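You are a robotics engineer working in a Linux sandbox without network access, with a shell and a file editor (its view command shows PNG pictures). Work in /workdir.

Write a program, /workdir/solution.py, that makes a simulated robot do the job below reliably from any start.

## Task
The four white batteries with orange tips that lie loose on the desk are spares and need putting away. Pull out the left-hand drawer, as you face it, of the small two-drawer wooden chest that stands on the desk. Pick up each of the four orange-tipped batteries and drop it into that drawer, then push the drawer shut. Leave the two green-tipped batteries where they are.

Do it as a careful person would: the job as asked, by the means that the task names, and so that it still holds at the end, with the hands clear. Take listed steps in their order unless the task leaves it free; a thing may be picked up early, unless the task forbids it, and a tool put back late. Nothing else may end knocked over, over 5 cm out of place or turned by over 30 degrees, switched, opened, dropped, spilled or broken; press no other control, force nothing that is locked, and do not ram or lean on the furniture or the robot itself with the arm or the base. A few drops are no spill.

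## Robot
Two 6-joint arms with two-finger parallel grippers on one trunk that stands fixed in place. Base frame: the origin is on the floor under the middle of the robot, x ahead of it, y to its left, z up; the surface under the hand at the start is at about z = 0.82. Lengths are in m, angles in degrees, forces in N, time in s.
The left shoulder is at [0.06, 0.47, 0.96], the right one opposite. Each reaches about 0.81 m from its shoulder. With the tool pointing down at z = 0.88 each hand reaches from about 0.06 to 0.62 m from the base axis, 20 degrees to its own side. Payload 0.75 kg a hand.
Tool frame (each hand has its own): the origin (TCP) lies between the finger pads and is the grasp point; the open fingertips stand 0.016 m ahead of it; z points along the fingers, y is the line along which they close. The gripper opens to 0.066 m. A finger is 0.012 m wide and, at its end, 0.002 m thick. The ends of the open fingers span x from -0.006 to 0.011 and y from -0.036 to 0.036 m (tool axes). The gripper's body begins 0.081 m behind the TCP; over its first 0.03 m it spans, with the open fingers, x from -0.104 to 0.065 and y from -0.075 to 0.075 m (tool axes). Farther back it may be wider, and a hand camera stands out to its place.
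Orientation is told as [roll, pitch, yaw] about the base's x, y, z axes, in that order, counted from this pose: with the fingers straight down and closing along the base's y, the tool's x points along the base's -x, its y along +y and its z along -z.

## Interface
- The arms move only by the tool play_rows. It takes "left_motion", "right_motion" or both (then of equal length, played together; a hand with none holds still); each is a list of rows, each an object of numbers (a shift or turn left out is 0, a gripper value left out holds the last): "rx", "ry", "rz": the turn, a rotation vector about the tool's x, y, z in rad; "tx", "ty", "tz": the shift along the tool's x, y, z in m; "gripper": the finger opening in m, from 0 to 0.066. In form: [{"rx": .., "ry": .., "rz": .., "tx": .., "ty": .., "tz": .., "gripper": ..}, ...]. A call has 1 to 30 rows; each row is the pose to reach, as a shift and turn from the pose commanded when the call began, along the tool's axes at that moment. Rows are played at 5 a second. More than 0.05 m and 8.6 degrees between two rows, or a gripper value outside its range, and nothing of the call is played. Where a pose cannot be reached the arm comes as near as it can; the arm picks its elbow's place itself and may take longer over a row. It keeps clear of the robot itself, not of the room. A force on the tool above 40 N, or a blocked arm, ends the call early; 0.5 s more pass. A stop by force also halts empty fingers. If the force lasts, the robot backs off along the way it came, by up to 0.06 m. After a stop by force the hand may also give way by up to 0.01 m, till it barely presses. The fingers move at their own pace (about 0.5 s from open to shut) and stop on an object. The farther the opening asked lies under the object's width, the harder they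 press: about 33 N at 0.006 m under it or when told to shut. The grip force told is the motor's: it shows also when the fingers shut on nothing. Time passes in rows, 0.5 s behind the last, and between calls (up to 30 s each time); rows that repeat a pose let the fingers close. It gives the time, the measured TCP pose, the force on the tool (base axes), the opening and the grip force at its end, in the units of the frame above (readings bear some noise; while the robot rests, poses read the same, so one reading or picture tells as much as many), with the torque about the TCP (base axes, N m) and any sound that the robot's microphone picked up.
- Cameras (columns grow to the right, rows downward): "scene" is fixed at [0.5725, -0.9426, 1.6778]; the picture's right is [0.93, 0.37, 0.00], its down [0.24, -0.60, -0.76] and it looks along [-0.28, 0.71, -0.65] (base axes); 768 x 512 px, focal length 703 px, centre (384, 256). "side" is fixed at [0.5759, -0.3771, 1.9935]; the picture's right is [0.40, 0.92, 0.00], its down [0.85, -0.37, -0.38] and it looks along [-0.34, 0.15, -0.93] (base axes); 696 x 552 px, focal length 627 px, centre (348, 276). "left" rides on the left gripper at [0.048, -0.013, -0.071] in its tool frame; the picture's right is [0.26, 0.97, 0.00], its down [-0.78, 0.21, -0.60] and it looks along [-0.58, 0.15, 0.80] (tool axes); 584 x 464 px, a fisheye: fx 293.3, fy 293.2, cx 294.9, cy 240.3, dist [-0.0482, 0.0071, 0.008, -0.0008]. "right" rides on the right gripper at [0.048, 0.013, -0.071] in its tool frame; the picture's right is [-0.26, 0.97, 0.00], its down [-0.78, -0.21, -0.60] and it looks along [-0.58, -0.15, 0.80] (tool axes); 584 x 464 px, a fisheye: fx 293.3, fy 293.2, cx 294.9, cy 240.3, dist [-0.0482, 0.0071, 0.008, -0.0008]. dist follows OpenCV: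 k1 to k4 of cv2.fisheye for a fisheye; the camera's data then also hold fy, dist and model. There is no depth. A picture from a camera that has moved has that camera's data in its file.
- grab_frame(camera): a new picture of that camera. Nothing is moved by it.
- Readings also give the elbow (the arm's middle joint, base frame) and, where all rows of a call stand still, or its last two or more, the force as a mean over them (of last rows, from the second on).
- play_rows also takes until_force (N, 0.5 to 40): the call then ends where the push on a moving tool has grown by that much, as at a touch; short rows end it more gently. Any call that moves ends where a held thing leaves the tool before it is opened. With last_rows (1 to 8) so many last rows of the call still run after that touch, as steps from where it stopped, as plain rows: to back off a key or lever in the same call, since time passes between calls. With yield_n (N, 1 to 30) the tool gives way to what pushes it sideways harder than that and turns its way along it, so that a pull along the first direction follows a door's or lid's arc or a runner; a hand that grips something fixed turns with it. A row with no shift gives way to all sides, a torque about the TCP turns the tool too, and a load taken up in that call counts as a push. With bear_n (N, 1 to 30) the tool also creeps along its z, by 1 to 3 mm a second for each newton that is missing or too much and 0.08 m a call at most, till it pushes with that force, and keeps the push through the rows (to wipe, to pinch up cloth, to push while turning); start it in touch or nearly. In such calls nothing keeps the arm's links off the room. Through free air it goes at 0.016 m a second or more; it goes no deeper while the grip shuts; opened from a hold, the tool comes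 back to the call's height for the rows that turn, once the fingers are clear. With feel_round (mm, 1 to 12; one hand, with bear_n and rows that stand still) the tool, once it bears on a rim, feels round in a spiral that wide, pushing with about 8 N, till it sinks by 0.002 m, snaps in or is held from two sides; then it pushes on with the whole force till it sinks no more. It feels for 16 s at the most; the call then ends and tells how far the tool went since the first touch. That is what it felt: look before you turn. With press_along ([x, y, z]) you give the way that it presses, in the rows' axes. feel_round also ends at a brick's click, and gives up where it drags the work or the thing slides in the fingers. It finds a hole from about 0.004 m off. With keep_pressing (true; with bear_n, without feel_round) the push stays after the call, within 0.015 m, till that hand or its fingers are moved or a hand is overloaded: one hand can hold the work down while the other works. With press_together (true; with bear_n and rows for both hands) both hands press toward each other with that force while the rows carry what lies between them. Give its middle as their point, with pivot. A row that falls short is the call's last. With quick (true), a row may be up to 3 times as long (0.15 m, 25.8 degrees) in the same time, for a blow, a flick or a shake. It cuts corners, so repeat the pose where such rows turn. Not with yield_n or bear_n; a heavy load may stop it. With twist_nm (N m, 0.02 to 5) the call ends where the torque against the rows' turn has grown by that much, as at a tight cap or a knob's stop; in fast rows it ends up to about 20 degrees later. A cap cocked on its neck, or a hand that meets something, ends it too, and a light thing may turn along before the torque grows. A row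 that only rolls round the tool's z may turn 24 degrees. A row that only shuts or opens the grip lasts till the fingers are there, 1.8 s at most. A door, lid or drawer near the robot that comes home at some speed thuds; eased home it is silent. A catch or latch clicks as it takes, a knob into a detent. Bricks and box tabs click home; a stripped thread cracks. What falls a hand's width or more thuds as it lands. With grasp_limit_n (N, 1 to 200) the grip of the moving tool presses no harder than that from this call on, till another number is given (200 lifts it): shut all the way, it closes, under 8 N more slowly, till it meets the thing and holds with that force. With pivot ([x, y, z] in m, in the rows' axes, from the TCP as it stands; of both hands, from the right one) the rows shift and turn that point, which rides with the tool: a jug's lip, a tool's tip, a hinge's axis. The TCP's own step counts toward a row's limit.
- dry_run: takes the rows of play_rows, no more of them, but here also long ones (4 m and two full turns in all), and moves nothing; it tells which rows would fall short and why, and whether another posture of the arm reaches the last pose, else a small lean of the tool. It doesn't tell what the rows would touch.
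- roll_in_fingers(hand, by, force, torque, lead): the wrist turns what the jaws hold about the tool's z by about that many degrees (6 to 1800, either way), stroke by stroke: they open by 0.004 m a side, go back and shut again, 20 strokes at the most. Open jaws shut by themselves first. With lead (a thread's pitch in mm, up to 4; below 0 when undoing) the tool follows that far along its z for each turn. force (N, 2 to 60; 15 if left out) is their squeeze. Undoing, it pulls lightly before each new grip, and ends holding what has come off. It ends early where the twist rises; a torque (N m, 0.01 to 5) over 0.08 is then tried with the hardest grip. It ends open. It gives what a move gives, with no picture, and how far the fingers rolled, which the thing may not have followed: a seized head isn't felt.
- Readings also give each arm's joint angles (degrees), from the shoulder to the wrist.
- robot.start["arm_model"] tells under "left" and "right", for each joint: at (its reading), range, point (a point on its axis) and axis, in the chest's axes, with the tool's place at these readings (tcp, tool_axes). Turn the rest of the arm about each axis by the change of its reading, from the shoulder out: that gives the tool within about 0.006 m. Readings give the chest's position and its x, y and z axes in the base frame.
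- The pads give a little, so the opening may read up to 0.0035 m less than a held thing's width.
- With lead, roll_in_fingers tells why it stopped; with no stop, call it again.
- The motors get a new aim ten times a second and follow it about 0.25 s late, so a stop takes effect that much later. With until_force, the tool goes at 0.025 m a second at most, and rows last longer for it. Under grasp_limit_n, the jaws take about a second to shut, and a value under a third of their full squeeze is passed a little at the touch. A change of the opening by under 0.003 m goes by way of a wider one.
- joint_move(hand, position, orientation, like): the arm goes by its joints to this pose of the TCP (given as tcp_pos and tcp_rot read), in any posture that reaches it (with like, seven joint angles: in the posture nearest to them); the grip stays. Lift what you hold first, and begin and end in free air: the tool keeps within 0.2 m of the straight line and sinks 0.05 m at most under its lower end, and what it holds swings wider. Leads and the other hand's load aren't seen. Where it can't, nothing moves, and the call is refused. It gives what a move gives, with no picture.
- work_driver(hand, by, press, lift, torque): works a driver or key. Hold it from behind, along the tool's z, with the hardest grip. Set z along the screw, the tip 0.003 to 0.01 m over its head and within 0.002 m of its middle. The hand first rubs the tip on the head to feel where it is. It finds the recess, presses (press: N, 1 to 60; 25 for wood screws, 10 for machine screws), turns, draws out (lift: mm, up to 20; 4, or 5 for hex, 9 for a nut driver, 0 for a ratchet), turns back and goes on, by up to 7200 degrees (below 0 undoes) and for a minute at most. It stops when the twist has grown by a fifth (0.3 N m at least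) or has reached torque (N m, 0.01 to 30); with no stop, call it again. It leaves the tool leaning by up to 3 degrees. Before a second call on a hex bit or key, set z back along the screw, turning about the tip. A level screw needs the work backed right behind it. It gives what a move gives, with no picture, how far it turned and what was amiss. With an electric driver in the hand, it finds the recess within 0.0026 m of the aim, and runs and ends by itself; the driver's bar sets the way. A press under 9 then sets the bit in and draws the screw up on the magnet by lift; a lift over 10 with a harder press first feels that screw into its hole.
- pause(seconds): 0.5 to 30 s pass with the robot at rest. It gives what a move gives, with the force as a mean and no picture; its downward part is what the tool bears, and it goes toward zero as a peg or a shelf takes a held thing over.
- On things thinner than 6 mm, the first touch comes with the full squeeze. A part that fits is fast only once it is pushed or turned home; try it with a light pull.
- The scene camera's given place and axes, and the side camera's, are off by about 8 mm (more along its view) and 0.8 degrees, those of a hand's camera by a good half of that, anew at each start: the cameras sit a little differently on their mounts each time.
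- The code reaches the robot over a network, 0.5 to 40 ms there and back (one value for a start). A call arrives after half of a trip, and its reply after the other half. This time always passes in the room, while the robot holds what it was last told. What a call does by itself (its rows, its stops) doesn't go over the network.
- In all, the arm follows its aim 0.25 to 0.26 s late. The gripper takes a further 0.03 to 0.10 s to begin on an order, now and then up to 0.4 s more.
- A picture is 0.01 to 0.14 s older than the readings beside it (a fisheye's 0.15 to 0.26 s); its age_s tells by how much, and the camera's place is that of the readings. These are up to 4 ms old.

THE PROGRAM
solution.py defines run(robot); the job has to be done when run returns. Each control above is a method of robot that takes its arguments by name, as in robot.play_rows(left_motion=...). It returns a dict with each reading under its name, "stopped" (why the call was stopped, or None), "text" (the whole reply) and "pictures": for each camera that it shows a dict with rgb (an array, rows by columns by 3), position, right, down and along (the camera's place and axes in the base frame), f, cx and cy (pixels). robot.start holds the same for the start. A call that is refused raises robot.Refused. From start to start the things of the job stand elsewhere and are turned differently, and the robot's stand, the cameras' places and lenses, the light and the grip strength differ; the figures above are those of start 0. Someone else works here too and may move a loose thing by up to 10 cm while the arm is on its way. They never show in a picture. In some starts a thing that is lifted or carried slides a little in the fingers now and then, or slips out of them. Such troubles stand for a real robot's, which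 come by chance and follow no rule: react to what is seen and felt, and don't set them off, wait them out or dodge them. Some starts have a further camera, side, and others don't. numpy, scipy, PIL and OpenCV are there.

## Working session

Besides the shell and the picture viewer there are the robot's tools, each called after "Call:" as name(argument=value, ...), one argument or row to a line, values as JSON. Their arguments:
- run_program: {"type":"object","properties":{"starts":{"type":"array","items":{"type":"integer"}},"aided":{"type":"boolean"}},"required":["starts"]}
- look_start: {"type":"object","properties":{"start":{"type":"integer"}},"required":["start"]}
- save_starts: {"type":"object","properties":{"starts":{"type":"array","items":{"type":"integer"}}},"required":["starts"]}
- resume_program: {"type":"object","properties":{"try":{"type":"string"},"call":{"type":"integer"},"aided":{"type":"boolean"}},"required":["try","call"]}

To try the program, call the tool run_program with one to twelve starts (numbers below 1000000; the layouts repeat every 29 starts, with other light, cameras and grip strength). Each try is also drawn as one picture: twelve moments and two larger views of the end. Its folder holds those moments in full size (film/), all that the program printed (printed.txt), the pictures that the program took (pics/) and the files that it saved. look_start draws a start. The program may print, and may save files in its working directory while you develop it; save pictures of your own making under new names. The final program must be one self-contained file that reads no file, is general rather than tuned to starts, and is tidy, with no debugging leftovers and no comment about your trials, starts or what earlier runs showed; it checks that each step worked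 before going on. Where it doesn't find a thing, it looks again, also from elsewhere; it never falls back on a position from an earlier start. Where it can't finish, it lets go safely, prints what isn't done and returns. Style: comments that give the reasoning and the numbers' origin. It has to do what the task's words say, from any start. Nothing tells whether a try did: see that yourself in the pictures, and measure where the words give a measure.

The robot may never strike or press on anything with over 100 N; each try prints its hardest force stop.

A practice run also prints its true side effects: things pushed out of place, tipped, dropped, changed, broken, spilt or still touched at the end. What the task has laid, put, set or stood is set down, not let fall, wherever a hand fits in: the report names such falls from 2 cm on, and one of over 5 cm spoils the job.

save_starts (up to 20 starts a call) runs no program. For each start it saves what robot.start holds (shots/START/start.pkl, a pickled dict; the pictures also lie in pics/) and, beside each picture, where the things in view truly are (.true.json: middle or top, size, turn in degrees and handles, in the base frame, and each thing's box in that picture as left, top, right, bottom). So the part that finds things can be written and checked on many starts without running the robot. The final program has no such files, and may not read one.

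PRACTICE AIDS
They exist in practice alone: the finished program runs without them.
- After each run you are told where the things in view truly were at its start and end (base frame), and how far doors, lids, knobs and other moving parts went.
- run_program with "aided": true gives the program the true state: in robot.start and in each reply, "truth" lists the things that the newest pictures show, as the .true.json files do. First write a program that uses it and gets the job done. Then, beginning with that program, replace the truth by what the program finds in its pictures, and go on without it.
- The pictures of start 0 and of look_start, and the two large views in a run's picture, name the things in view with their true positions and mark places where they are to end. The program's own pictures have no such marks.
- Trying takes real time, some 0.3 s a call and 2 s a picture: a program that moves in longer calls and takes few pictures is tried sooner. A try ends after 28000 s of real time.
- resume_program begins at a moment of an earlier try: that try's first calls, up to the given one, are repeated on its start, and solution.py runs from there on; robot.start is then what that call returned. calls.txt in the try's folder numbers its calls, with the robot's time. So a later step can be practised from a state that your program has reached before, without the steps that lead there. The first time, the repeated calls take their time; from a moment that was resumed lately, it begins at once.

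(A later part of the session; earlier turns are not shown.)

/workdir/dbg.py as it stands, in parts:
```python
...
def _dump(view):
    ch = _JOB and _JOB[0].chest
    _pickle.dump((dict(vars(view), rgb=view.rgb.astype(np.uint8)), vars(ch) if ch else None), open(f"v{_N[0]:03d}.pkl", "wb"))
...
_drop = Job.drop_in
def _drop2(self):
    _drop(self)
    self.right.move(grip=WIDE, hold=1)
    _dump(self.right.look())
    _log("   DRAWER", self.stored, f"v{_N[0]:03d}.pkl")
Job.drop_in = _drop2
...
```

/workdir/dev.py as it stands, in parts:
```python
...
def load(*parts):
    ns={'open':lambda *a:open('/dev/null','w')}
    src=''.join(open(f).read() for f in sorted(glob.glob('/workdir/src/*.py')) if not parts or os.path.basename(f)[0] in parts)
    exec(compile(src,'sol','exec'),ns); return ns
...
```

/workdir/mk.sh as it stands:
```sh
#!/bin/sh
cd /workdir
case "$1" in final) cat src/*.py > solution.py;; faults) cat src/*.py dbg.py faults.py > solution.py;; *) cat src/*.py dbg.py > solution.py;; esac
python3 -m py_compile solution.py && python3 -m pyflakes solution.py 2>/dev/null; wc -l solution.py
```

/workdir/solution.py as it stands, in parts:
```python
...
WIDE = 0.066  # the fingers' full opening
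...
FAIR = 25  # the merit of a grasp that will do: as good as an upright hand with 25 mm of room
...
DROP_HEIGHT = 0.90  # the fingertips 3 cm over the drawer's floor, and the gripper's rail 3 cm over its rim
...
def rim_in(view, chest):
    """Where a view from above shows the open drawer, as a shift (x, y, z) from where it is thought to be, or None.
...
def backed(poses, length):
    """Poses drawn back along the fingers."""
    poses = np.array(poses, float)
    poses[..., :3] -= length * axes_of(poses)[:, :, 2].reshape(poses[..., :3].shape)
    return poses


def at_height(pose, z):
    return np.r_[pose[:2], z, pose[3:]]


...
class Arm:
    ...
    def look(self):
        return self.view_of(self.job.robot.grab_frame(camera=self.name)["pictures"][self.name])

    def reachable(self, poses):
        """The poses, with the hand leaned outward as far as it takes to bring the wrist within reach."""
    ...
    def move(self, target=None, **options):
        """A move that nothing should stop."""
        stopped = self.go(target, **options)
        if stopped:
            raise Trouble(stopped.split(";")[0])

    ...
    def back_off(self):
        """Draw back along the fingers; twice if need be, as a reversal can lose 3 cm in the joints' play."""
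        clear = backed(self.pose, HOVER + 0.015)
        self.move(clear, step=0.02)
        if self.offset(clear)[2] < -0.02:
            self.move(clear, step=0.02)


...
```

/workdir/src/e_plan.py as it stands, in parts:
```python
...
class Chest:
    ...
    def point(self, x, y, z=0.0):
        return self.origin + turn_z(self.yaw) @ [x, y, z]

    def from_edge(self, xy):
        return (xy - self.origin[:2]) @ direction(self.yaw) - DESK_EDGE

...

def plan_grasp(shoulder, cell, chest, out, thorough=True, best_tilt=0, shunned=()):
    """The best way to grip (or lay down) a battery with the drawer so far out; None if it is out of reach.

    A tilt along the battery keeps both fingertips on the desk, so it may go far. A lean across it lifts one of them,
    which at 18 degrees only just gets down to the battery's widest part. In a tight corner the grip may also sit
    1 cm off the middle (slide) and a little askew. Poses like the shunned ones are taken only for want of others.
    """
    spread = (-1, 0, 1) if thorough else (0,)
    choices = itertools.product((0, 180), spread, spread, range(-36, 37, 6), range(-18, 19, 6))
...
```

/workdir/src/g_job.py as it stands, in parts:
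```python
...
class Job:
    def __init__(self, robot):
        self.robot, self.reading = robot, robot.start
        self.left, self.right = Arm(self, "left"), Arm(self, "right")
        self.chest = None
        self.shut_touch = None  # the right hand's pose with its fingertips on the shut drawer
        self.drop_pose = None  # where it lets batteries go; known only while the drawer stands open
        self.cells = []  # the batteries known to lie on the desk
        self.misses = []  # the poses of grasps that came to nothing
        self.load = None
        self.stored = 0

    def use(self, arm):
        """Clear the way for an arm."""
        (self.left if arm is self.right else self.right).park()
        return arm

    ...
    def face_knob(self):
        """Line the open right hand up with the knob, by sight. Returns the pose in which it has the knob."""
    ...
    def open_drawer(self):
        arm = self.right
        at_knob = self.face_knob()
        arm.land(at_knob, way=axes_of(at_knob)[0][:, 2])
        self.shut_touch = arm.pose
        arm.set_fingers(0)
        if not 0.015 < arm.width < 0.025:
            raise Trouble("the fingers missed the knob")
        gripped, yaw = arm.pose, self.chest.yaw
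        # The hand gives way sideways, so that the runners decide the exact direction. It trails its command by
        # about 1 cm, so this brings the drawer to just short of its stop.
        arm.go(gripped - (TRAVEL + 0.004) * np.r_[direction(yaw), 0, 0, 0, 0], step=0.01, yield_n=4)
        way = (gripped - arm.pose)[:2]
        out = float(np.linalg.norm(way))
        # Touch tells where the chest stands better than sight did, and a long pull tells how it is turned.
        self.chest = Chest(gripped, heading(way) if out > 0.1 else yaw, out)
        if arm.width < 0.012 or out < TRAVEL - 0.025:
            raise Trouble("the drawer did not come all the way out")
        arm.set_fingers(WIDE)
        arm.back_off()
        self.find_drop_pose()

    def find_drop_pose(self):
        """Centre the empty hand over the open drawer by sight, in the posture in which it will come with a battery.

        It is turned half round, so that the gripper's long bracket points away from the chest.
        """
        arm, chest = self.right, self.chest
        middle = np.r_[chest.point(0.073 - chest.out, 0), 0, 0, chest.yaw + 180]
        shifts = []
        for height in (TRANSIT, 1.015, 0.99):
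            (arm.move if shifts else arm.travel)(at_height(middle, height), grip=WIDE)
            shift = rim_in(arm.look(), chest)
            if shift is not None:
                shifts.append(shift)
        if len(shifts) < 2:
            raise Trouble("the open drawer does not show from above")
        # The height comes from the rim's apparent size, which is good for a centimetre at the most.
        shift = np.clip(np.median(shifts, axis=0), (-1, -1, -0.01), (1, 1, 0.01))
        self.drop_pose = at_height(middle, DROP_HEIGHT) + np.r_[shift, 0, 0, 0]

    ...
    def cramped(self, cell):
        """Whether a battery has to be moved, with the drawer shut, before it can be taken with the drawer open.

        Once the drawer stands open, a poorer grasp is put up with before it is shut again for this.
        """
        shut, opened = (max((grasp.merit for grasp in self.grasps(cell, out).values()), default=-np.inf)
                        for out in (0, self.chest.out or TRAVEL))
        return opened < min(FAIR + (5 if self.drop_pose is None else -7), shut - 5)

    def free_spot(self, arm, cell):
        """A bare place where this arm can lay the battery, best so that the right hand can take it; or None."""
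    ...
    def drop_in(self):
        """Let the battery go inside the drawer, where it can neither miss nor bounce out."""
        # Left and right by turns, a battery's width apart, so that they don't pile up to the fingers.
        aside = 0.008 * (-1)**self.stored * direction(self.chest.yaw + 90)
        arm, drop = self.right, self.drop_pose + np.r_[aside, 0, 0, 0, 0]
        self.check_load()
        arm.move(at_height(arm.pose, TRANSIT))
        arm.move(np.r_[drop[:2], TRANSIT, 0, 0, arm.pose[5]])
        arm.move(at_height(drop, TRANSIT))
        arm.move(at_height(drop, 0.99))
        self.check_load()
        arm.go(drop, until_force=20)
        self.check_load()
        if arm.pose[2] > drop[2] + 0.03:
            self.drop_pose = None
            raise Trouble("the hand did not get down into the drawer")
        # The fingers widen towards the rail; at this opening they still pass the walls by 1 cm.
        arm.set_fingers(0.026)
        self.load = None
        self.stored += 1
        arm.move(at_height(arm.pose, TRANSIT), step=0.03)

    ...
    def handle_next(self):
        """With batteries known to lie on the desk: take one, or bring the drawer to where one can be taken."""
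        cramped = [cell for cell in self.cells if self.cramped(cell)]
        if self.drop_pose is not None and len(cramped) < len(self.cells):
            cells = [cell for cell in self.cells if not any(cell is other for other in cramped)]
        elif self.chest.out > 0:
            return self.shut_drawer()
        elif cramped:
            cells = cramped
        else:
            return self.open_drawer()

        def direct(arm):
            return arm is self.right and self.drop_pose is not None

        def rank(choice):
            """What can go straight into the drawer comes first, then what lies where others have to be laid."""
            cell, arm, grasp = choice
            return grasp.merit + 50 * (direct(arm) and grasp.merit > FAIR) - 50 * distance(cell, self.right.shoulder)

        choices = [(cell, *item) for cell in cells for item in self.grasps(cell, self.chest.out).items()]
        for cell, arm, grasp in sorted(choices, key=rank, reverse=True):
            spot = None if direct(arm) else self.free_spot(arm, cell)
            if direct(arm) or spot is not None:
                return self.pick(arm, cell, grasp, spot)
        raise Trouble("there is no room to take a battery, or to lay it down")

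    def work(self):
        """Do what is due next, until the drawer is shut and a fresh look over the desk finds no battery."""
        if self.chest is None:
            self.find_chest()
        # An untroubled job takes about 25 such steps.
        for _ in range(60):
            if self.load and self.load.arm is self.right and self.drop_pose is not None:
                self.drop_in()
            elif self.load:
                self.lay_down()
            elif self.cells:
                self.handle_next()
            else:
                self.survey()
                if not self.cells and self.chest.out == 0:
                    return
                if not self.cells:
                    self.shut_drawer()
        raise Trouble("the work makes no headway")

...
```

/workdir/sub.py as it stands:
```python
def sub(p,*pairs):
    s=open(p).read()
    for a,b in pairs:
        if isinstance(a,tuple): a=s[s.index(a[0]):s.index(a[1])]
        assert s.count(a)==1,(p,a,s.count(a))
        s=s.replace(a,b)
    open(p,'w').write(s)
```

Call:
run_program(
  starts=[505,51,38,39,40,44],
)

```text
start 505: the program ran to its end; ended at 404 s after 218 calls; force stops 0; side effects: none; picture: runs/019_start505/film.png
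truly, at the start (base frame, m): battery drawer middle [0.588, -0.173, 0.887], slid to 0.0 (shut 0.0, open 0.165); orange-tipped rechargeable cell middle [0.247, -0.048, 0.827], turned 74.0 degrees; orange-tipped rechargeable cell middle [0.44, 0.262, 0.827], turned -85.0 degrees; orange-tipped rechargeable cell middle [0.424, 0.034, 0.827], turned 59.0 degrees; orange-tipped rechargeable cell middle [0.227, 0.184, 0.827], turned -91.0 degrees; instant print middle [0.525, -0.428, 0.981], turned -86.0 degrees; headphone plug middle [0.5, 0.182, 0.826], turned -90.0 degrees; headphone cord middle [0.546, 0.077, 0.823]; green-tipped rechargeable cell middle [0.513, 0.268, 0.827], turned -102.0 degrees; microphone head middle [0.686, -0.636, 1.114], turned to 0.0 degrees (shut 0.0, open 45.0); input two button middle [0.645, -0.662, 0.939], slid to -0.0 (shut 0.0, open 0.002); input three button middle [0.645, -0.681, 0.939], slid to -0.0 (shut 0.0, open 0.002); input one button middle [0.645, -0.643, 0.939], slid to -0.0 (shut 0.0, open 0.002); input four button middle [0.645, -0.7, 0.939], slid to -0.0 (shut 0.0, open 0.002); input five button middle [0.645, -0.719, 0.939], slid to -0.0 (shut 0.0, open 0.002); green-tipped rechargeable cell middle [0.504, 0.308, 0.827], turned -82.0 degrees
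truly, at the end (base frame, m): battery drawer middle [0.588, -0.173, 0.887], slid to -0.0 (shut 0.0, open 0.165); orange-tipped rechargeable cell middle [0.531, -0.166, 0.863], turned -90.0 degrees; orange-tipped rechargeable cell middle [0.528, -0.179, 0.876], turned -92.0 degrees; orange-tipped rechargeable cell middle [0.529, -0.181, 0.863], turned -91.0 degrees; orange-tipped rechargeable cell middle [0.527, -0.13, 0.863], turned 89.0 degrees; instant print middle [0.525, -0.428, 0.981], turned -86.0 degrees; instant print middle [0.615, -0.43, 0.981], turned -92.0 degrees; orange cassette middle [0.495, 0.41, 0.825], turned -85.0 degrees; instant print middle [0.618, -0.372, 0.981], turned -88.0 degrees; yellow lead plug middle [0.518, 0.53, 0.826], turned -90.0 degrees; red lead plug middle [0.508, 0.61, 0.826], turned -90.0 degrees; green-tipped rechargeable cell middle [0.504, 0.308, 0.827], turned -82.0 degrees; adapter drawer middle [0.588, -0.358, 0.887], slid to 0.0 (shut 0.0, open 0.165); interface power button middle [0.645, -0.532, 0.928], slid to -0.0 (shut 0.0, open 0.002); green-tipped rechargeable cell middle [0.513, 0.268, 0.827], turned -102.0 degrees; tape record key middle [0.513, 0.729, 0.868], slid to -0.0 (shut 0.0, open 0.002)
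truly, parts that move: battery drawer slides from 0 (shut) to 165 (open) mm: 0 at the start, 0 to 165 on the way, -0 at the end; microphone head turns from 0 (shut) to 45 (open) degrees: 0 at the start, 0 to 0 on the way, 0 at the end; input two button slides from 0 (shut) to 2 (open) mm: -0 at the start, -0 to -0 on the way, -0 at the end; input three button slides from 0 (shut) to 2 (open) mm: -0 at the start, -0 to -0 on the way, -0 at the end; input one button slides from 0 (shut) to 2 (open) mm: -0 at the start, -0 to -0 on the way, -0 at the end; input four button slides from 0 (shut) to 2 (open) mm: -0 at the start, -0 to -0 on the way, -0 at the end; input five button slides from 0 (shut) to 2 (open) mm: -0 at the start, -0 to -0 on the way, -0 at the end; metronome start key slides from 0 (shut) to 2 (open) mm: -0 at the start, -0 to -0 on the way, -0 at the end
FAULT slip at [ 0.23 -0.06  1.05]
Trouble: the held thing has left the tool
stored 4 t 404.0 calls 218

start 51: the program ran to its end; ended at 272 s after 161 calls; force stops 0; side effects: none; picture: runs/019_start51/film.png
truly, at the start (base frame, m): battery drawer middle [0.588, -0.173, 0.887], slid to 0.0 (shut 0.0, open 0.165); orange-tipped rechargeable cell middle [0.21, 0.138, 0.827], turned 21.0 degrees; orange-tipped rechargeable cell middle [0.391, 0.025, 0.827], turned -29.0 degrees; orange-tipped rechargeable cell middle [0.264, 0.048, 0.827], turned -145.0 degrees; orange-tipped rechargeable cell middle [0.373, 0.195, 0.827], turned -4.0 degrees; microfibre cloth middle [0.592, -0.192, 0.984], its own corners [[0.484, -0.09, 0.984], [0.489, -0.294, 0.984], [0.695, -0.29, 0.985], [0.69, -0.086, 0.985]], 100% lying open; instant print middle [0.525, -0.428, 0.981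], turned -86.0 degrees; instant print middle [0.618, -0.372, 0.981], turned -88.0 degrees; headphone plug middle [0.5, 0.182, 0.826], turned -90.0 degrees; headphone cord middle [0.546, 0.077, 0.823]; adapter drawer middle [0.588, -0.358, 0.887], slid to 0.0 (shut 0.0, open 0.165); instant print middle [0.615, -0.43, 0.981], turned -92.0 degrees; green-tipped rechargeable cell middle [0.513, 0.268, 0.827], turned -102.0 degrees; instant print middle [0.705, -0.314, 0.981], turned -93.0 degrees
truly, at the end (base frame, m): battery drawer middle [0.588, -0.173, 0.887], slid to -0.0 (shut 0.0, open 0.165); orange-tipped rechargeable cell middle [0.521, -0.167, 0.863], turned -80.0 degrees; orange-tipped rechargeable cell middle [0.548, -0.176, 0.863], turned 107.0 degrees; orange-tipped rechargeable cell middle [0.538, -0.15, 0.863], turned -86.0 degrees; orange-tipped rechargeable cell middle [0.534, -0.173, 0.876], turned -88.0 degrees; instant print middle [0.525, -0.428, 0.981], turned -86.0 degrees; instant print middle [0.615, -0.43, 0.981], turned -92.0 degrees; orange cassette middle [0.495, 0.41, 0.825], turned -85.0 degrees; instant print middle [0.618, -0.372, 0.981], turned -88.0 degrees; adapter drawer middle [0.588, -0.358, 0.887], slid to 0.0 (shut 0.0, open 0.165); green-tipped rechargeable cell middle [0.504, 0.308, 0.827], turned -82.0 degrees; green-tipped rechargeable cell middle [0.513, 0.268, 0.827], turned -102.0 degrees; microphone head middle [0.686, -0.635, 1.114], turned to 0.0 degrees (shut 0.0, open 45.0); metronome start key middle [0.61, 0.371, 0.847], slid to -0.0 (shut 0.0, open 0.002); microfibre cloth middle [0.592, -0.192, 0.984], its own corners [[0.484, -0.09, 0.984], [0.489, -0.294, 0.984], [0.695, -0.29, 0.985], [0.69, -0.086,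 0.985]], 100% lying open
truly, parts that move: battery drawer slides from 0 (shut) to 165 (open) mm: 0 at the start, 0 to 162.6 on the way, -0 at the end; adapter drawer slides from 0 (shut) to 165 (open) mm: 0 at the start, 0 to 0 on the way, 0 at the end; tape record key slides from 0 (shut) to 2 (open) mm: -0 at the start, -0 to -0 on the way, -0 at the end; metronome start key slides from 0 (shut) to 2 (open) mm: -0 at the start, -0 to -0 on the way, -0 at the end; microphone head turns from 0 (shut) to 45 (open) degrees: 0 at the start, 0 to 0 on the way, 0 at the end; tempo knob turns from 0 (shut) to 270 (open) degrees: 68 at the start, 68 to 68 on the way, 68 at the end
stored 4 t 271.5 calls 161

start 38: the program ran to its end; ended at 349 s after 196 calls; force stops 0; side effects: none; picture: runs/019_start38/film.png
truly, at the start (base frame, m): battery drawer middle [0.588, -0.173, 0.887], slid to 0.0 (shut 0.0, open 0.165); orange-tipped rechargeable cell middle [0.241, 0.046, 0.827], turned -166.0 degrees; orange-tipped rechargeable cell middle [0.331, 0.162, 0.827], turned 33.0 degrees; orange-tipped rechargeable cell middle [0.415, 0.041, 0.827], turned 101.0 degrees; orange-tipped rechargeable cell middle [0.238, 0.173, 0.827], turned -88.0 degrees; instant print middle [0.525, -0.428, 0.981], turned -86.0 degrees; headphone plug middle [0.5, 0.182, 0.826], turned -90.0 degrees; green-tipped rechargeable cell middle [0.513, 0.268, 0.827], turned -102.0 degrees; headphone cord middle [0.546, 0.077, 0.823]; microphone head middle [0.686, -0.636, 1.114], turned to 0.0 degrees (shut 0.0, open 45.0); green-tipped rechargeable cell middle [0.504, 0.308, 0.827], turned -82.0 degrees
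truly, at the end (base frame, m): battery drawer middle [0.588, -0.173, 0.887], slid to -0.0 (shut 0.0, open 0.165); orange-tipped rechargeable cell middle [0.542, -0.162, 0.863], turned -86.0 degrees; orange-tipped rechargeable cell middle [0.539, -0.171, 0.873], turned -86.0 degrees; orange-tipped rechargeable cell middle [0.542, -0.18, 0.863], turned -85.0 degrees; orange-tipped rechargeable cell middle [0.538, -0.129, 0.863], turned 95.0 degrees; instant print middle [0.525, -0.428, 0.981], turned -86.0 degrees; instant print middle [0.615, -0.43, 0.981], turned -92.0 degrees; orange cassette middle [0.495, 0.41, 0.825], turned -85.0 degrees; yellow lead plug middle [0.518, 0.53, 0.826], turned -90.0 degrees; instant print middle [0.618, -0.372, 0.981], turned -88.0 degrees; red lead plug middle [0.508, 0.61, 0.826], turned -90.0 degrees; green-tipped rechargeable cell middle [0.504, 0.308, 0.827], turned -82.0 degrees; adapter drawer middle [0.588, -0.358, 0.887], slid to 0.0 (shut 0.0, open 0.165); tape record key middle [0.513, 0.729, 0.868], slid to -0.0 (shut 0.0, open 0.002); green-tipped rechargeable cell middle [0.513, 0.268, 0.827], turned -102.0 degrees; microphone head middle [0.686, -0.636, 1.114], turned to 0.0 degrees (shut 0.0, open 45.0)
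truly, parts that move: battery drawer slides from 0 (shut) to 165 (open) mm: 0 at the start, 0 to 164.7 on the way, -0 at the end; microphone head turns from 0 (shut) to 45 (open) degrees: 0 at the start, 0 to 0 on the way, 0 at the end; tape record key slides from 0 (shut) to 2 (open) mm: -0 at the start, -0 to -0 on the way, -0 at the end; metronome start key slides from 0 (shut) to 2 (open) mm: -0 at the start, -0 to -0 on the way, -0 at the end; tape volume knob turns from 0 (shut) to 270 (open) degrees: 135 at the start, 135 to 135 on the way, 135 at the end; tape stop key slides from 0 (shut) to 2 (open) mm: -0 at the start, -0 to -0 on the way, -0 at the end; adapter drawer slides from 0 (shut) to 165 (open) mm: 0 at the start, 0 to 0 on the way, 0 at the end; tempo knob turns from 0 (shut) to 270 (open) degrees: 68 at the start, 68 to 68 on the way, 68 at the end
FAULT slip at [0.4  0.03 0.87]
Trouble: the held thing has left the tool
stored 4 t 348.9 calls 196

start 39: the program ran to its end; ended at 297 s after 175 calls; force stops 0; side effects: none; picture: runs/019_start39/film.png
truly, at the start (base frame, m): battery drawer middle [0.588, -0.173, 0.887], slid to 0.0 (shut 0.0, open 0.165); orange-tipped rechargeable cell middle [0.24, -0.007, 0.827], turned 96.0 degrees; orange-tipped rechargeable cell middle [0.379, 0.045, 0.827], turned 30.0 degrees; orange-tipped rechargeable cell middle [0.351, -0.012, 0.827], turned 118.0 degrees; orange-tipped rechargeable cell middle [0.238, 0.183, 0.827], turned 83.0 degrees; headphone plug middle [0.5, 0.182, 0.826], turned -90.0 degrees; instant print middle [0.525, -0.428, 0.981], turned -86.0 degrees; headphone cord middle [0.546, 0.077, 0.823]; green-tipped rechargeable cell middle [0.513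, 0.268, 0.827], turned -102.0 degrees; green-tipped rechargeable cell middle [0.504, 0.308, 0.827], turned -82.0 degrees
truly, at the end (base frame, m): battery drawer middle [0.588, -0.173, 0.887], slid to -0.0 (shut 0.0, open 0.165); orange-tipped rechargeable cell middle [0.548, -0.184, 0.863], turned -90.0 degrees; orange-tipped rechargeable cell middle [0.541, -0.166, 0.863], turned 97.0 degrees; orange-tipped rechargeable cell middle [0.542, -0.148, 0.863], turned -78.0 degrees; orange-tipped rechargeable cell middle [0.542, -0.186, 0.876], turned -89.0 degrees; instant print middle [0.525, -0.428, 0.981], turned -86.0 degrees; instant print middle [0.615, -0.43, 0.981], turned -92.0 degrees; orange cassette middle [0.495, 0.41, 0.825], turned -85.0 degrees; instant print middle [0.618, -0.372, 0.981], turned -88.0 degrees; yellow lead plug middle [0.518, 0.53, 0.826], turned -90.0 degrees; red lead plug middle [0.508, 0.61, 0.826], turned -90.0 degrees; adapter drawer middle [0.588, -0.358, 0.887], slid to 0.0 (shut 0.0, open 0.165); green-tipped rechargeable cell middle [0.504, 0.308, 0.827], turned -82.0 degrees; interface power button middle [0.645, -0.532, 0.928], slid to -0.0 (shut 0.0, open 0.002); green-tipped rechargeable cell middle [0.513, 0.268, 0.827], turned -102.0 degrees; tape record key middle [0.513, 0.729, 0.868], slid to -0.0 (shut 0.0, open 0.002)
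truly, parts that move: battery drawer slides from 0 (shut) to 165 (open) mm: 0 at the start, 0 to 165 on the way, -0 at the end; tape record key slides from 0 (shut) to 2 (open) mm: -0 at the start, -0 to -0 on the way, -0 at the end; metronome start key slides from 0 (shut) to 2 (open) mm: -0 at the start, -0 to -0 on the way, -0 at the end; tempo knob turns from 0 (shut) to 270 (open) degrees: 68 at the start, 68 to 68 on the way, 68 at the end; tape stop key slides from 0 (shut) to 2 (open) mm: -0 at the start, -0 to -0 on the way, -0 at the end; adapter drawer slides from 0 (shut) to 165 (open) mm: 0 at the start, 0 to 0 on the way, 0 at the end; interface power button slides from 0 (shut) to 2 (open) mm: -0 at the start, -0 to -0 on the way, -0 at the end
stored 4 t 297.3 calls 175

start 40: the program ran to its end; ended at 344 s after 199 calls; force stops 0; side effects: none; picture: runs/019_start40/film.png
truly, at the start (base frame, m): battery drawer middle [0.588, -0.173, 0.887], slid to 0.0 (shut 0.0, open 0.165); orange-tipped rechargeable cell middle [0.245, 0.007, 0.827], turned -90.0 degrees; orange-tipped rechargeable cell middle [0.354, 0.242, 0.827], turned 126.0 degrees; orange-tipped rechargeable cell middle [0.406, -0.021, 0.827], turned -180.0 degrees; orange-tipped rechargeable cell middle [0.342, 0.032, 0.827], turned -100.0 degrees; microfibre cloth middle [0.592, -0.192, 0.984], its own corners [[0.484, -0.09, 0.984], [0.489, -0.295, 0.984], [0.695, -0.29, 0.985], [0.69, -0.086, 0.985]], 100% lying open; instant print middle [0.525, -0.428, 0.981], turned -86.0 degrees; headphone plug middle [0.5, 0.182, 0.826], turned -90.0 degrees; instant print middle [0.618, -0.372, 0.981], turned -88.0 degrees; headphone cord middle [0.546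, 0.077, 0.823]; adapter drawer middle [0.588, -0.358, 0.887], slid to 0.0 (shut 0.0, open 0.165); instant print middle [0.615, -0.43, 0.981], turned -92.0 degrees; green-tipped rechargeable cell middle [0.513, 0.268, 0.827], turned -102.0 degrees; instant print middle [0.705, -0.314, 0.981], turned -93.0 degrees
truly, at the end (base frame, m): battery drawer middle [0.588, -0.173, 0.887], slid to -0.0 (shut 0.0, open 0.165); orange-tipped rechargeable cell middle [0.541, -0.158, 0.863], turned -89.0 degrees; orange-tipped rechargeable cell middle [0.542, -0.18, 0.873], turned -75.0 degrees; orange-tipped rechargeable cell middle [0.545, -0.189, 0.863], turned 101.0 degrees; orange-tipped rechargeable cell middle [0.529, -0.173, 0.863], turned -85.0 degrees; instant print middle [0.525, -0.428, 0.981], turned -86.0 degrees; instant print middle [0.615, -0.43, 0.981], turned -92.0 degrees; orange cassette middle [0.495, 0.41, 0.825], turned -85.0 degrees; instant print middle [0.618, -0.372, 0.981], turned -88.0 degrees; yellow lead plug middle [0.518, 0.53, 0.826], turned -90.0 degrees; red lead plug middle [0.508, 0.61, 0.826], turned -90.0 degrees; green-tipped rechargeable cell middle [0.504, 0.308, 0.827], turned -82.0 degrees; adapter drawer middle [0.588, -0.358, 0.887], slid to 0.0 (shut 0.0, open 0.165); green-tipped rechargeable cell middle [0.513, 0.268, 0.827], turned -102.0 degrees; tape record key middle [0.513, 0.729, 0.868], slid to -0.0 (shut 0.0, open 0.002); microphone head middle [0.686, -0.636, 1.114], turned to 0.0 degrees (shut 0.0, open 45.0)
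truly, parts that move: battery drawer slides from 0 (shut) to 165 (open) mm: 0 at the start, 0 to 162.6 on the way, -0 at the end; adapter drawer slides from 0 (shut) to 165 (open) mm: 0 at the start, 0 to 0 on the way, 0 at the end; tape record key slides from 0 (shut) to 2 (open) mm: -0 at the start, -0 to -0 on the way, -0 at the end; metronome start key slides from 0 (shut) to 2 (open) mm: -0 at the start, -0 to -0 on the way, -0 at the end; microphone head turns from 0 (shut) to 45 (open) degrees: 0 at the start, 0 to 0 on the way, 0 at the end; tempo knob turns from 0 (shut) to 270 (open) degrees: 68 at the start, 68 to 68 on the way, 68 at the end; tape volume knob turns from 0 (shut) to 270 (open) degrees: 135 at the start, 135 to 135 on the way, 135 at the end
FAULT slip at [0.34 0.02 1.05]
Trouble: the held thing has left the tool
stored 4 t 344.4 calls 199

start 44: the program ran to its end; ended at 474 s after 272 calls; force stops 0; side effects: none; picture: runs/019_start44/film.png
truly, at the start (base frame, m): battery drawer middle [0.638, -0.123, 0.887], slid to 0.0 (shut 0.0, open 0.165); orange-tipped rechargeable cell middle [0.354, 0.036, 0.827], turned 21.0 degrees; orange-tipped rechargeable cell middle [0.453, 0.237, 0.827], turned -37.0 degrees; orange-tipped rechargeable cell middle [0.404, -0.002, 0.827], turned 170.0 degrees; orange-tipped rechargeable cell middle [0.353, 0.343, 0.827], turned -142.0 degrees; instant print middle [0.575, -0.378, 0.981], turned -86.0 degrees; headphone plug middle [0.55, 0.232, 0.826], turned -90.0 degrees
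truly, at the end (base frame, m): battery drawer middle [0.638, -0.123, 0.887], slid to -0.0 (shut 0.0, open 0.165); orange-tipped rechargeable cell middle [0.607, -0.138, 0.863], turned 96.0 degrees; orange-tipped rechargeable cell middle [0.603, -0.122, 0.863], turned 100.0 degrees; orange-tipped rechargeable cell middle [0.606, -0.108, 0.863], turned -79.0 degrees; orange-tipped rechargeable cell middle [0.569, -0.165, 0.863], turned 66.0 degrees; instant print middle [0.575, -0.378, 0.981], turned -86.0 degrees; microphone head middle [0.736, -0.585, 1.114], turned to 0.0 degrees (shut 0.0, open 45.0); input one button middle [0.695, -0.593, 0.939], slid to -0.0 (shut 0.0, open 0.002); input two button middle [0.695, -0.612, 0.939], slid to -0.0 (shut 0.0, open 0.002); input three button middle [0.695, -0.631, 0.939], slid to -0.0 (shut 0.0, open 0.002); ribbed chrome microphone middle [0.736, -0.586, 1.019], turned -78.0 degrees; input four button middle [0.695, -0.65, 0.939], slid to -0.0 (shut 0.0, open 0.002); phantom power button middle [0.695, -0.602, 0.921], slid to -0.0 (shut 0.0, open 0.002); input five button middle [0.695, -0.669, 0.939], slid to -0.0 (shut 0.0, open 0.002); test tone button middle [0.695, -0.624, 0.921], slid to -0.0 (shut 0.0, open 0.002); instant print middle [0.665, -0.38, 0.981], turned -92.0 degrees
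truly, parts that move: battery drawer slides from 0 (shut) to 165 (open) mm: 0 at the start, 0 to 160.1 on the way, -0 at the end; adapter drawer slides from 0 (shut) to 165 (open) mm: 0 at the start, 0 to 0 on the way, 0 at the end; tempo knob turns from 0 (shut) to 270 (open) degrees: 68 at the start, 68 to 68 on the way, 68 at the end; metronome start key slides from 0 (shut) to 2 (open) mm: -0 at the start, -0 to -0 on the way, -0 at the end; microphone head turns from 0 (shut) to 45 (open) degrees: 0 at the start, 0 to 0 on the way, 0 at the end; bass knob turns from 0 (shut) to 270 (open) degrees: 135 at the start, 135 to 135 on the way, 135 at the end; threshold knob turns from 0 (shut) to 270 (open) degrees: 150 at the start, 150 to 150 on the way, 150 at the end; input trim knob turns from 0 (shut) to 270 (open) degrees: 135 at the start, 135 to 135 on the way, 135 at the end
FAULT slip at [0.44 0.24 0.86]
Trouble: the held thing has left the tool
FAULT stale [  0.34   0.34 126.  ] [  0.34   0.26 154.87]
FAULT slip at [ 0.43 -0.12  1.06]
Trouble: the held thing has left the tool
Not done: only 3 of the 4 batteries are known to be in the drawer.
stored 3 t 473.6 calls 272
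```

```bash
cd /workdir && cat > t17.py <<'EOF'
from dev import *
ns=load(); R=np.array([.06,-.47,.96]); Lf=np.array([.06,.47,.96]); H=ns['heading']
for k in ((.45,-.07),(.5,-.12),(.5,-.07),(.45,-.02),(.55,-.12),(.55,-.17),(.55,-.27),(.45,-.32),(.45,-.37),(.4,-.12),(.5,-.02),(.45,.03)):
    ch=ns['Chest'](np.array([k[0]+.0035,k[1]-.003,.897]),0.)
    places=np.array([[ch.point(x,y)[:2] for x in np.arange(-.275,-.11,.02)] for y in np.arange(.14,.41,.02)])
    spots=np.dstack([places,H(places-R[:2])+10])
    def merits(sh,out):
        g=[ns['plan_grasp'](sh,s,ch,out,thorough=False) for s in spots.reshape(-1,3)]
        g=np.reshape([x.merit if x else 0. for x in g],spots.shape[:2]); return np.minimum(g,cv2.blur(g,(3,3)))
    m=np.minimum(merits(Lf,.165),merits(R,.165))*(ch.from_edge(places)>.041)
    kp=np.r_[ch.point(-.0155,0,.897),50,0,0]; drop=np.r_[ch.point(.073-.165,0,.9),0,0,180]
    span=lambda p,s:np.linalg.norm(ns['backed'](p,.2)[:3]-s)
    print(k,'best relay merit %.0f'%m.max(),'n>20',(m>20).sum(),'at',spots.reshape(-1,3)[m.argmax()].round(2),'span knob %.3f drop %.3f | left drop %.3f'%(span(kp,R),span(drop,R),span(drop,Lf)))
EOF
python3 t17.py
```

```text
(0.45, -0.07) best relay merit 39 n>20 10 at [ 0.25  0.15 82.55] span knob 0.469 drop 0.527 | left drop 0.644
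(0.5, -0.12) best relay merit 46 n>20 21 at [ 0.3   0.1  76.72] span knob 0.457 drop 0.524 | left drop 0.711
(0.5, -0.07) best relay merit 24 n>20 2 at [ 0.3   0.15 78.42] span knob 0.496 drop 0.558 | left drop 0.670
(0.45, -0.02) best relay merit 3 n>20 0 at [ 0.25  0.18 83.31] span knob 0.512 drop 0.566 | left drop 0.603
(0.55, -0.12) best relay merit 39 n>20 12 at [ 0.35  0.12 73.4 ] span knob 0.490 drop 0.560 | left drop 0.738
(0.55, -0.17) best relay merit 48 n>20 34 at [3.500e-01 5.000e-02 7.037e+01] span knob 0.456 drop 0.531 | left drop 0.779
(0.55, -0.27) best relay merit 50 n>20 61 at [3.500e-01 1.000e-02 6.835e+01] span knob 0.399 drop 0.482 | left drop 0.863
(0.45, -0.32) best relay merit 50 n>20 72 at [ 0.29 -0.   73.39] span knob 0.289 drop 0.376 | left drop 0.865
(0.45, -0.37) best relay merit 50 n>20 55 at [2.900e-01 1.000e-02 7.387e+01] span knob 0.267 drop 0.360 | left drop 0.911
(0.4, -0.12) best relay merit 48 n>20 44 at [ 0.2   0.12 86.22] span knob 0.401 drop 0.460 | left drop 0.665
(0.5, -0.02) best relay merit 0 n>20 0 at [ 0.24  0.12 82.6 ] span knob 0.537 drop 0.595 | left drop 0.630
(0.45, 0.03) best relay merit 0 n>20 0 at [ 0.19  0.17 88.12] span knob 0.556 drop 0.606 | left drop 0.562
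```

```bash
cd /workdir && grep -n "drop_pose" src/*.py dbg.py && python3 - <<'EOF'
import sys; sys.path.insert(0,'/workdir')
from sub import sub
sub('src/g_job.py',
("self.drop_pose = None  # where it lets batteries go; known only while the drawer stands open","self.drop_poses = {}  # for each arm that reaches the open drawer, where it lets batteries go"),
('''        arm.back_off()
        self.find_drop_pose()
''','''        arm.back_off()
        # The hand is turned half round, so that the gripper's long bracket points away from the chest.
        middle = np.r_[self.chest.point(0.073 - out, 0, DROP_HEIGHT), 0, 0, self.chest.yaw + 180]
        self.find_drop_pose(self.right, middle)
        # The left hand helps if it gets there with a lean that keeps its rail off the drawer's rim.
        if np.hypot(*self.left.reachable([middle])[0, 3:5]) < 15:
            self.find_drop_pose(self.left, middle)
'''),
(('    def find_drop_pose(self):','        shifts = []'),'''    def find_drop_pose(self, arm, middle):
        """Centre the empty hand over the open drawer by sight, in the posture in which it will come with a battery."""
        self.use(arm)
'''),
("shift = rim_in(arm.look(), chest)","shift = rim_in(arm.look(), self.chest)"),
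("self.drop_pose = at_height(middle, DROP_HEIGHT) + np.r_[shift, 0, 0, 0]","self.drop_poses[arm] = middle + np.r_[shift, 0, 0, 0]"),
('''        self.drop_pose = None
        arm.move(backed(self.face_knob()''','''        self.drop_poses = {}
        arm.move(backed(self.face_knob()'''),
("(5 if self.drop_pose is None else -7)","(-7 if self.drop_poses else 5)"),
('''        arm, drop = self.right, self.drop_pose + np.r_[aside, 0, 0, 0, 0]
''','''        arm = self.load.arm
        drop = self.drop_poses[arm] + np.r_[aside, 0, 0, 0, 0]
'''),
('''            self.drop_pose = None
            raise''','''            del self.drop_poses[arm]
            raise'''),
("if self.drop_pose is not None and len(cramped)","if self.drop_poses and len(cramped)"),
('''        def direct(arm):
            return arm is self.right and self.drop_pose is not None

''',''),
("            return grasp.merit + 50 * (direct(arm) and grasp.merit > FAIR) - 50","            direct = arm in self.drop_poses and grasp.merit > FAIR\n            return grasp.merit + 50 * direct - 50"),
('''            spot = None if direct(arm) else self.free_spot(arm, cell)
            if direct(arm) or spot is not None:
''','''            spot = None if arm in self.drop_poses else self.free_spot(arm, cell)
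            if arm in self.drop_poses or spot is not None:
'''),
("if self.load and self.load.arm is self.right and self.drop_pose is not None:","if self.load and self.load.arm in self.drop_poses:"))
sub('dbg.py',('''    _drop(self)
    self.right.move(grip=WIDE, hold=1)
    _dump(self.right.look())
''','''    arm = self.load.arm
    _drop(self)
    arm.move(grip=WIDE, hold=1)
    _dump(arm.look())
'''))
EOF
./mk.sh && sed -i 's/\[0, 3:5\]) < 15:/[0, 3:5]) < 25:/' solution.py && grep -n "3:5\]) < " solution.py
```

```text
src/g_job.py:25:        self.drop_pose = None  # where it lets batteries go; known only while the drawer stands open
src/g_job.py:96:        self.find_drop_pose()
src/g_job.py:98:    def find_drop_pose(self):
src/g_job.py:115:        self.drop_pose = at_height(middle, DROP_HEIGHT) + np.r_[shift, 0, 0, 0]
src/g_job.py:120:        self.drop_pose = None
src/g_job.py:199:        return opened < min(FAIR + (5 if self.drop_pose is None else -7), shut - 5)
src/g_job.py:318:        arm, drop = self.right, self.drop_pose + np.r_[aside, 0, 0, 0, 0]
src/g_job.py:328:            self.drop_pose = None
src/g_job.py:341:        if self.drop_pose is not None and len(cramped) < len(self.cells):
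src/g_job.py:351:            return arm is self.right and self.drop_pose is not None
src/g_job.py:371:            if self.load and self.load.arm is self.right and self.drop_pose is not None:
1201 solution.py
793:        if np.hypot(*self.left.reachable([middle])[0, 3:5]) < 25:
```

Call:
run_program(
  starts=[32,34],
)

```text
start 32: the program ran to its end; ended at 483 s after 265 calls; force stops 0; side effects: none; picture: runs/020_start32/film.png
truly, at the start (base frame, m): battery drawer middle [0.588, -0.073, 0.887], slid to 0.0 (shut 0.0, open 0.165); orange-tipped rechargeable cell middle [0.394, 0.158, 0.827], turned 180.0 degrees; orange-tipped rechargeable cell middle [0.28, 0.185, 0.827], turned -95.0 degrees; orange-tipped rechargeable cell middle [0.34, 0.233, 0.827], turned -50.0 degrees; orange-tipped rechargeable cell middle [0.249, 0.237, 0.827], turned -176.0 degrees; instant print middle [0.525, -0.328, 0.981], turned -86.0 degrees; headphone plug middle [0.5, 0.282, 0.826], turned -90.0 degrees; instant print middle [0.615, -0.33, 0.981], turned -92.0 degrees; microphone head middle [0.686, -0.535, 1.114], turned to 0.0 degrees (shut 0.0, open 45.0); headphone cord middle [0.546, 0.177, 0.823]; instant print middle [0.618, -0.272, 0.981], turned -88.0 degrees; ribbed chrome microphone middle [0.686, -0.536, 1.019], turned -78.0 degrees; green-tipped rechargeable cell middle [0.513, 0.368, 0.827], turned -102.0 degrees; microfibre cloth middle [0.592, -0.092, 0.984], its own corners [[0.484, 0.01, 0.984], [0.489, -0.194, 0.984], [0.695, -0.19, 0.985], [0.69, 0.014, 0.985]], 100% lying open; green-tipped rechargeable cell middle [0.504, 0.408, 0.827], turned -82.0 degrees; input load knob middle [0.639, -0.525, 0.876], turned to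 190.0 degrees (shut 0.0, open 270.0)
truly, at the end (base frame, m): battery drawer middle [0.588, -0.073, 0.887], slid to -0.0 (shut 0.0, open 0.165); orange-tipped rechargeable cell middle [0.542, -0.083, 0.876], turned -93.0 degrees; instant print middle [0.525, -0.328, 0.981], turned -86.0 degrees; orange cassette middle [0.495, 0.51, 0.825], turned -85.0 degrees; green-tipped rechargeable cell middle [0.504, 0.408, 0.827], turned -82.0 degrees; instant print middle [0.615, -0.33, 0.981], turned -92.0 degrees; green-tipped rechargeable cell middle [0.513, 0.368, 0.827], turned -102.0 degrees; microphone head middle [0.686, -0.535, 1.114], turned to 0.0 degrees (shut 0.0, open 45.0); headphone plug middle [0.5, 0.282, 0.826], turned -90.0 degrees; instant print middle [0.618, -0.272, 0.981], turned -88.0 degrees; ribbed chrome microphone middle [0.686, -0.536, 1.019], turned -78.0 degrees; metronome start key middle [0.61, 0.471, 0.847], slid to -0.0 (shut 0.0, open 0.002); tempo knob middle [0.614, 0.434, 0.853], turned to 68.0 degrees (shut 0.0, open 270.0); input load knob middle [0.639, -0.525, 0.876], turned to 190.0 degrees (shut 0.0, open 270.0); adapter drawer middle [0.588, -0.258, 0.887], slid to 0.0 (shut 0.0, open 0.165); bass knob middle [0.639, -0.583, 0.876], turned to 135.0 degrees (shut 0.0, open 270.0)
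truly, parts that move: battery drawer slides from 0 (shut) to 165 (open) mm: 0 at the start, 0 to 164.6 on the way, -0 at the end; microphone head turns from 0 (shut) to 45 (open) degrees: 0 at the start, 0 to 0 on the way, 0 at the end; input load knob turns from 0 (shut) to 270 (open) degrees: 190 at the start, 190 to 190 on the way, 190 at the end; metronome start key slides from 0 (shut) to 2 (open) mm: -0 at the start, -0 to -0 on the way, -0 at the end; tempo knob turns from 0 (shut) to 270 (open) degrees: 68 at the start, 68 to 68 on the way, 68 at the end; adapter drawer slides from 0 (shut) to 165 (open) mm: 0 at the start, 0 to 0 on the way, 0 at the end; microphone slide switch slides from 0 (shut) to 8 (open) mm: -0 at the start, -0 to -0 on the way, -0 at the end; input one button slides from 0 (shut) to 2 (open) mm: -0 at the start, -0 to -0 on the way, -0 at the end
Trouble: the hand did not get down into the drawer
stored 4 t 482.6 calls 265

start 34: the program ran to its end; ended at 518 s after 273 calls; force stops 0; side effects: none; picture: runs/020_start34/film.png
truly, at the start (base frame, m): battery drawer middle [0.588, -0.073, 0.887], slid to 0.0 (shut 0.0, open 0.165); orange-tipped rechargeable cell middle [0.339, 0.283, 0.827], turned -85.0 degrees; orange-tipped rechargeable cell middle [0.418, 0.269, 0.827], turned -96.0 degrees; orange-tipped rechargeable cell middle [0.325, 0.042, 0.827], turned -135.0 degrees; orange-tipped rechargeable cell middle [0.312, 0.138, 0.827], turned -10.0 degrees; input eight button middle [0.645, -0.676, 0.939], slid to -0.0 (shut 0.0, open 0.002); input seven button middle [0.645, -0.657, 0.939], slid to -0.0 (shut 0.0, open 0.002); input nine button middle [0.645, -0.695, 0.939], slid to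 -0.0 (shut 0.0, open 0.002); input six button middle [0.645, -0.638, 0.939], slid to -0.0 (shut 0.0, open 0.002); input ten button middle [0.645, -0.714, 0.939], slid to -0.0 (shut 0.0, open 0.002); input five button middle [0.645, -0.619, 0.939], slid to -0.0 (shut 0.0, open 0.002); input trim knob middle [0.638, -0.746, 0.934], turned to 135.0 degrees (shut 0.0, open 270.0); input four button middle [0.645, -0.6, 0.939], slid to -0.0 (shut 0.0, open 0.002); microphone head middle [0.686, -0.535, 1.114], turned to 0.0 degrees (shut 0.0, open 45.0); input three button middle [0.645, -0.581, 0.939], slid to -0.0 (shut 0.0, open 0.002); dim button middle [0.645, -0.618, 0.921], slid to -0.0 (shut 0.0, open 0.002)
truly, at the end (base frame, m): battery drawer middle [0.588, -0.073, 0.887], slid to -0.0 (shut 0.0, open 0.165); orange-tipped rechargeable cell middle [0.551, -0.075, 0.873], turned -90.0 degrees; instant print middle [0.525, -0.328, 0.981], turned -86.0 degrees; orange cassette middle [0.495, 0.51, 0.825], turned -85.0 degrees; green-tipped rechargeable cell middle [0.504, 0.408, 0.827], turned -82.0 degrees; green-tipped rechargeable cell middle [0.513, 0.368, 0.827], turned -102.0 degrees; instant print middle [0.615, -0.33, 0.981], turned -92.0 degrees; microphone head middle [0.686, -0.535, 1.114], turned to 0.0 degrees (shut 0.0, open 45.0); yellow lead plug middle [0.518, 0.63, 0.826], turned -90.0 degrees; headphone plug middle [0.5, 0.282, 0.826], turned -90.0 degrees; instant print middle [0.618, -0.272, 0.981], turned -88.0 degrees; ribbed chrome microphone middle [0.686, -0.536, 1.019], turned -78.0 degrees; metronome start key middle [0.61, 0.471, 0.847], slid to -0.0 (shut 0.0, open 0.002); tempo knob middle [0.614, 0.434, 0.853], turned to 68.0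 degrees (shut 0.0, open 270.0); input load knob middle [0.639, -0.525, 0.876], turned to 190.0 degrees (shut 0.0, open 270.0); adapter drawer middle [0.588, -0.258, 0.887], slid to 0.0 (shut 0.0, open 0.165)
truly, parts that move: battery drawer slides from 0 (shut) to 165 (open) mm: 0 at the start, 0 to 156.9 on the way, -0 at the end; input eight button slides from 0 (shut) to 2 (open) mm: -0 at the start, -0 to -0 on the way, -0 at the end; input seven button slides from 0 (shut) to 2 (open) mm: -0 at the start, -0 to -0 on the way, -0 at the end; input nine button slides from 0 (shut) to 2 (open) mm: -0 at the start, -0 to -0 on the way, -0 at the end; input six button slides from 0 (shut) to 2 (open) mm: -0 at the start, -0 to -0 on the way, -0 at the end; input ten button slides from 0 (shut) to 2 (open) mm: -0 at the start, -0 to -0 on the way, -0 at the end; input five button slides from 0 (shut) to 2 (open) mm: -0 at the start, -0 to -0 on the way, -0 at the end; input trim knob turns from 0 (shut) to 270 (open) degrees: 135 at the start, 135 to 135 on the way, 135 at the end
Trouble: the hand did not get down into the drawer
stored 4 t 517.3 calls 273
```

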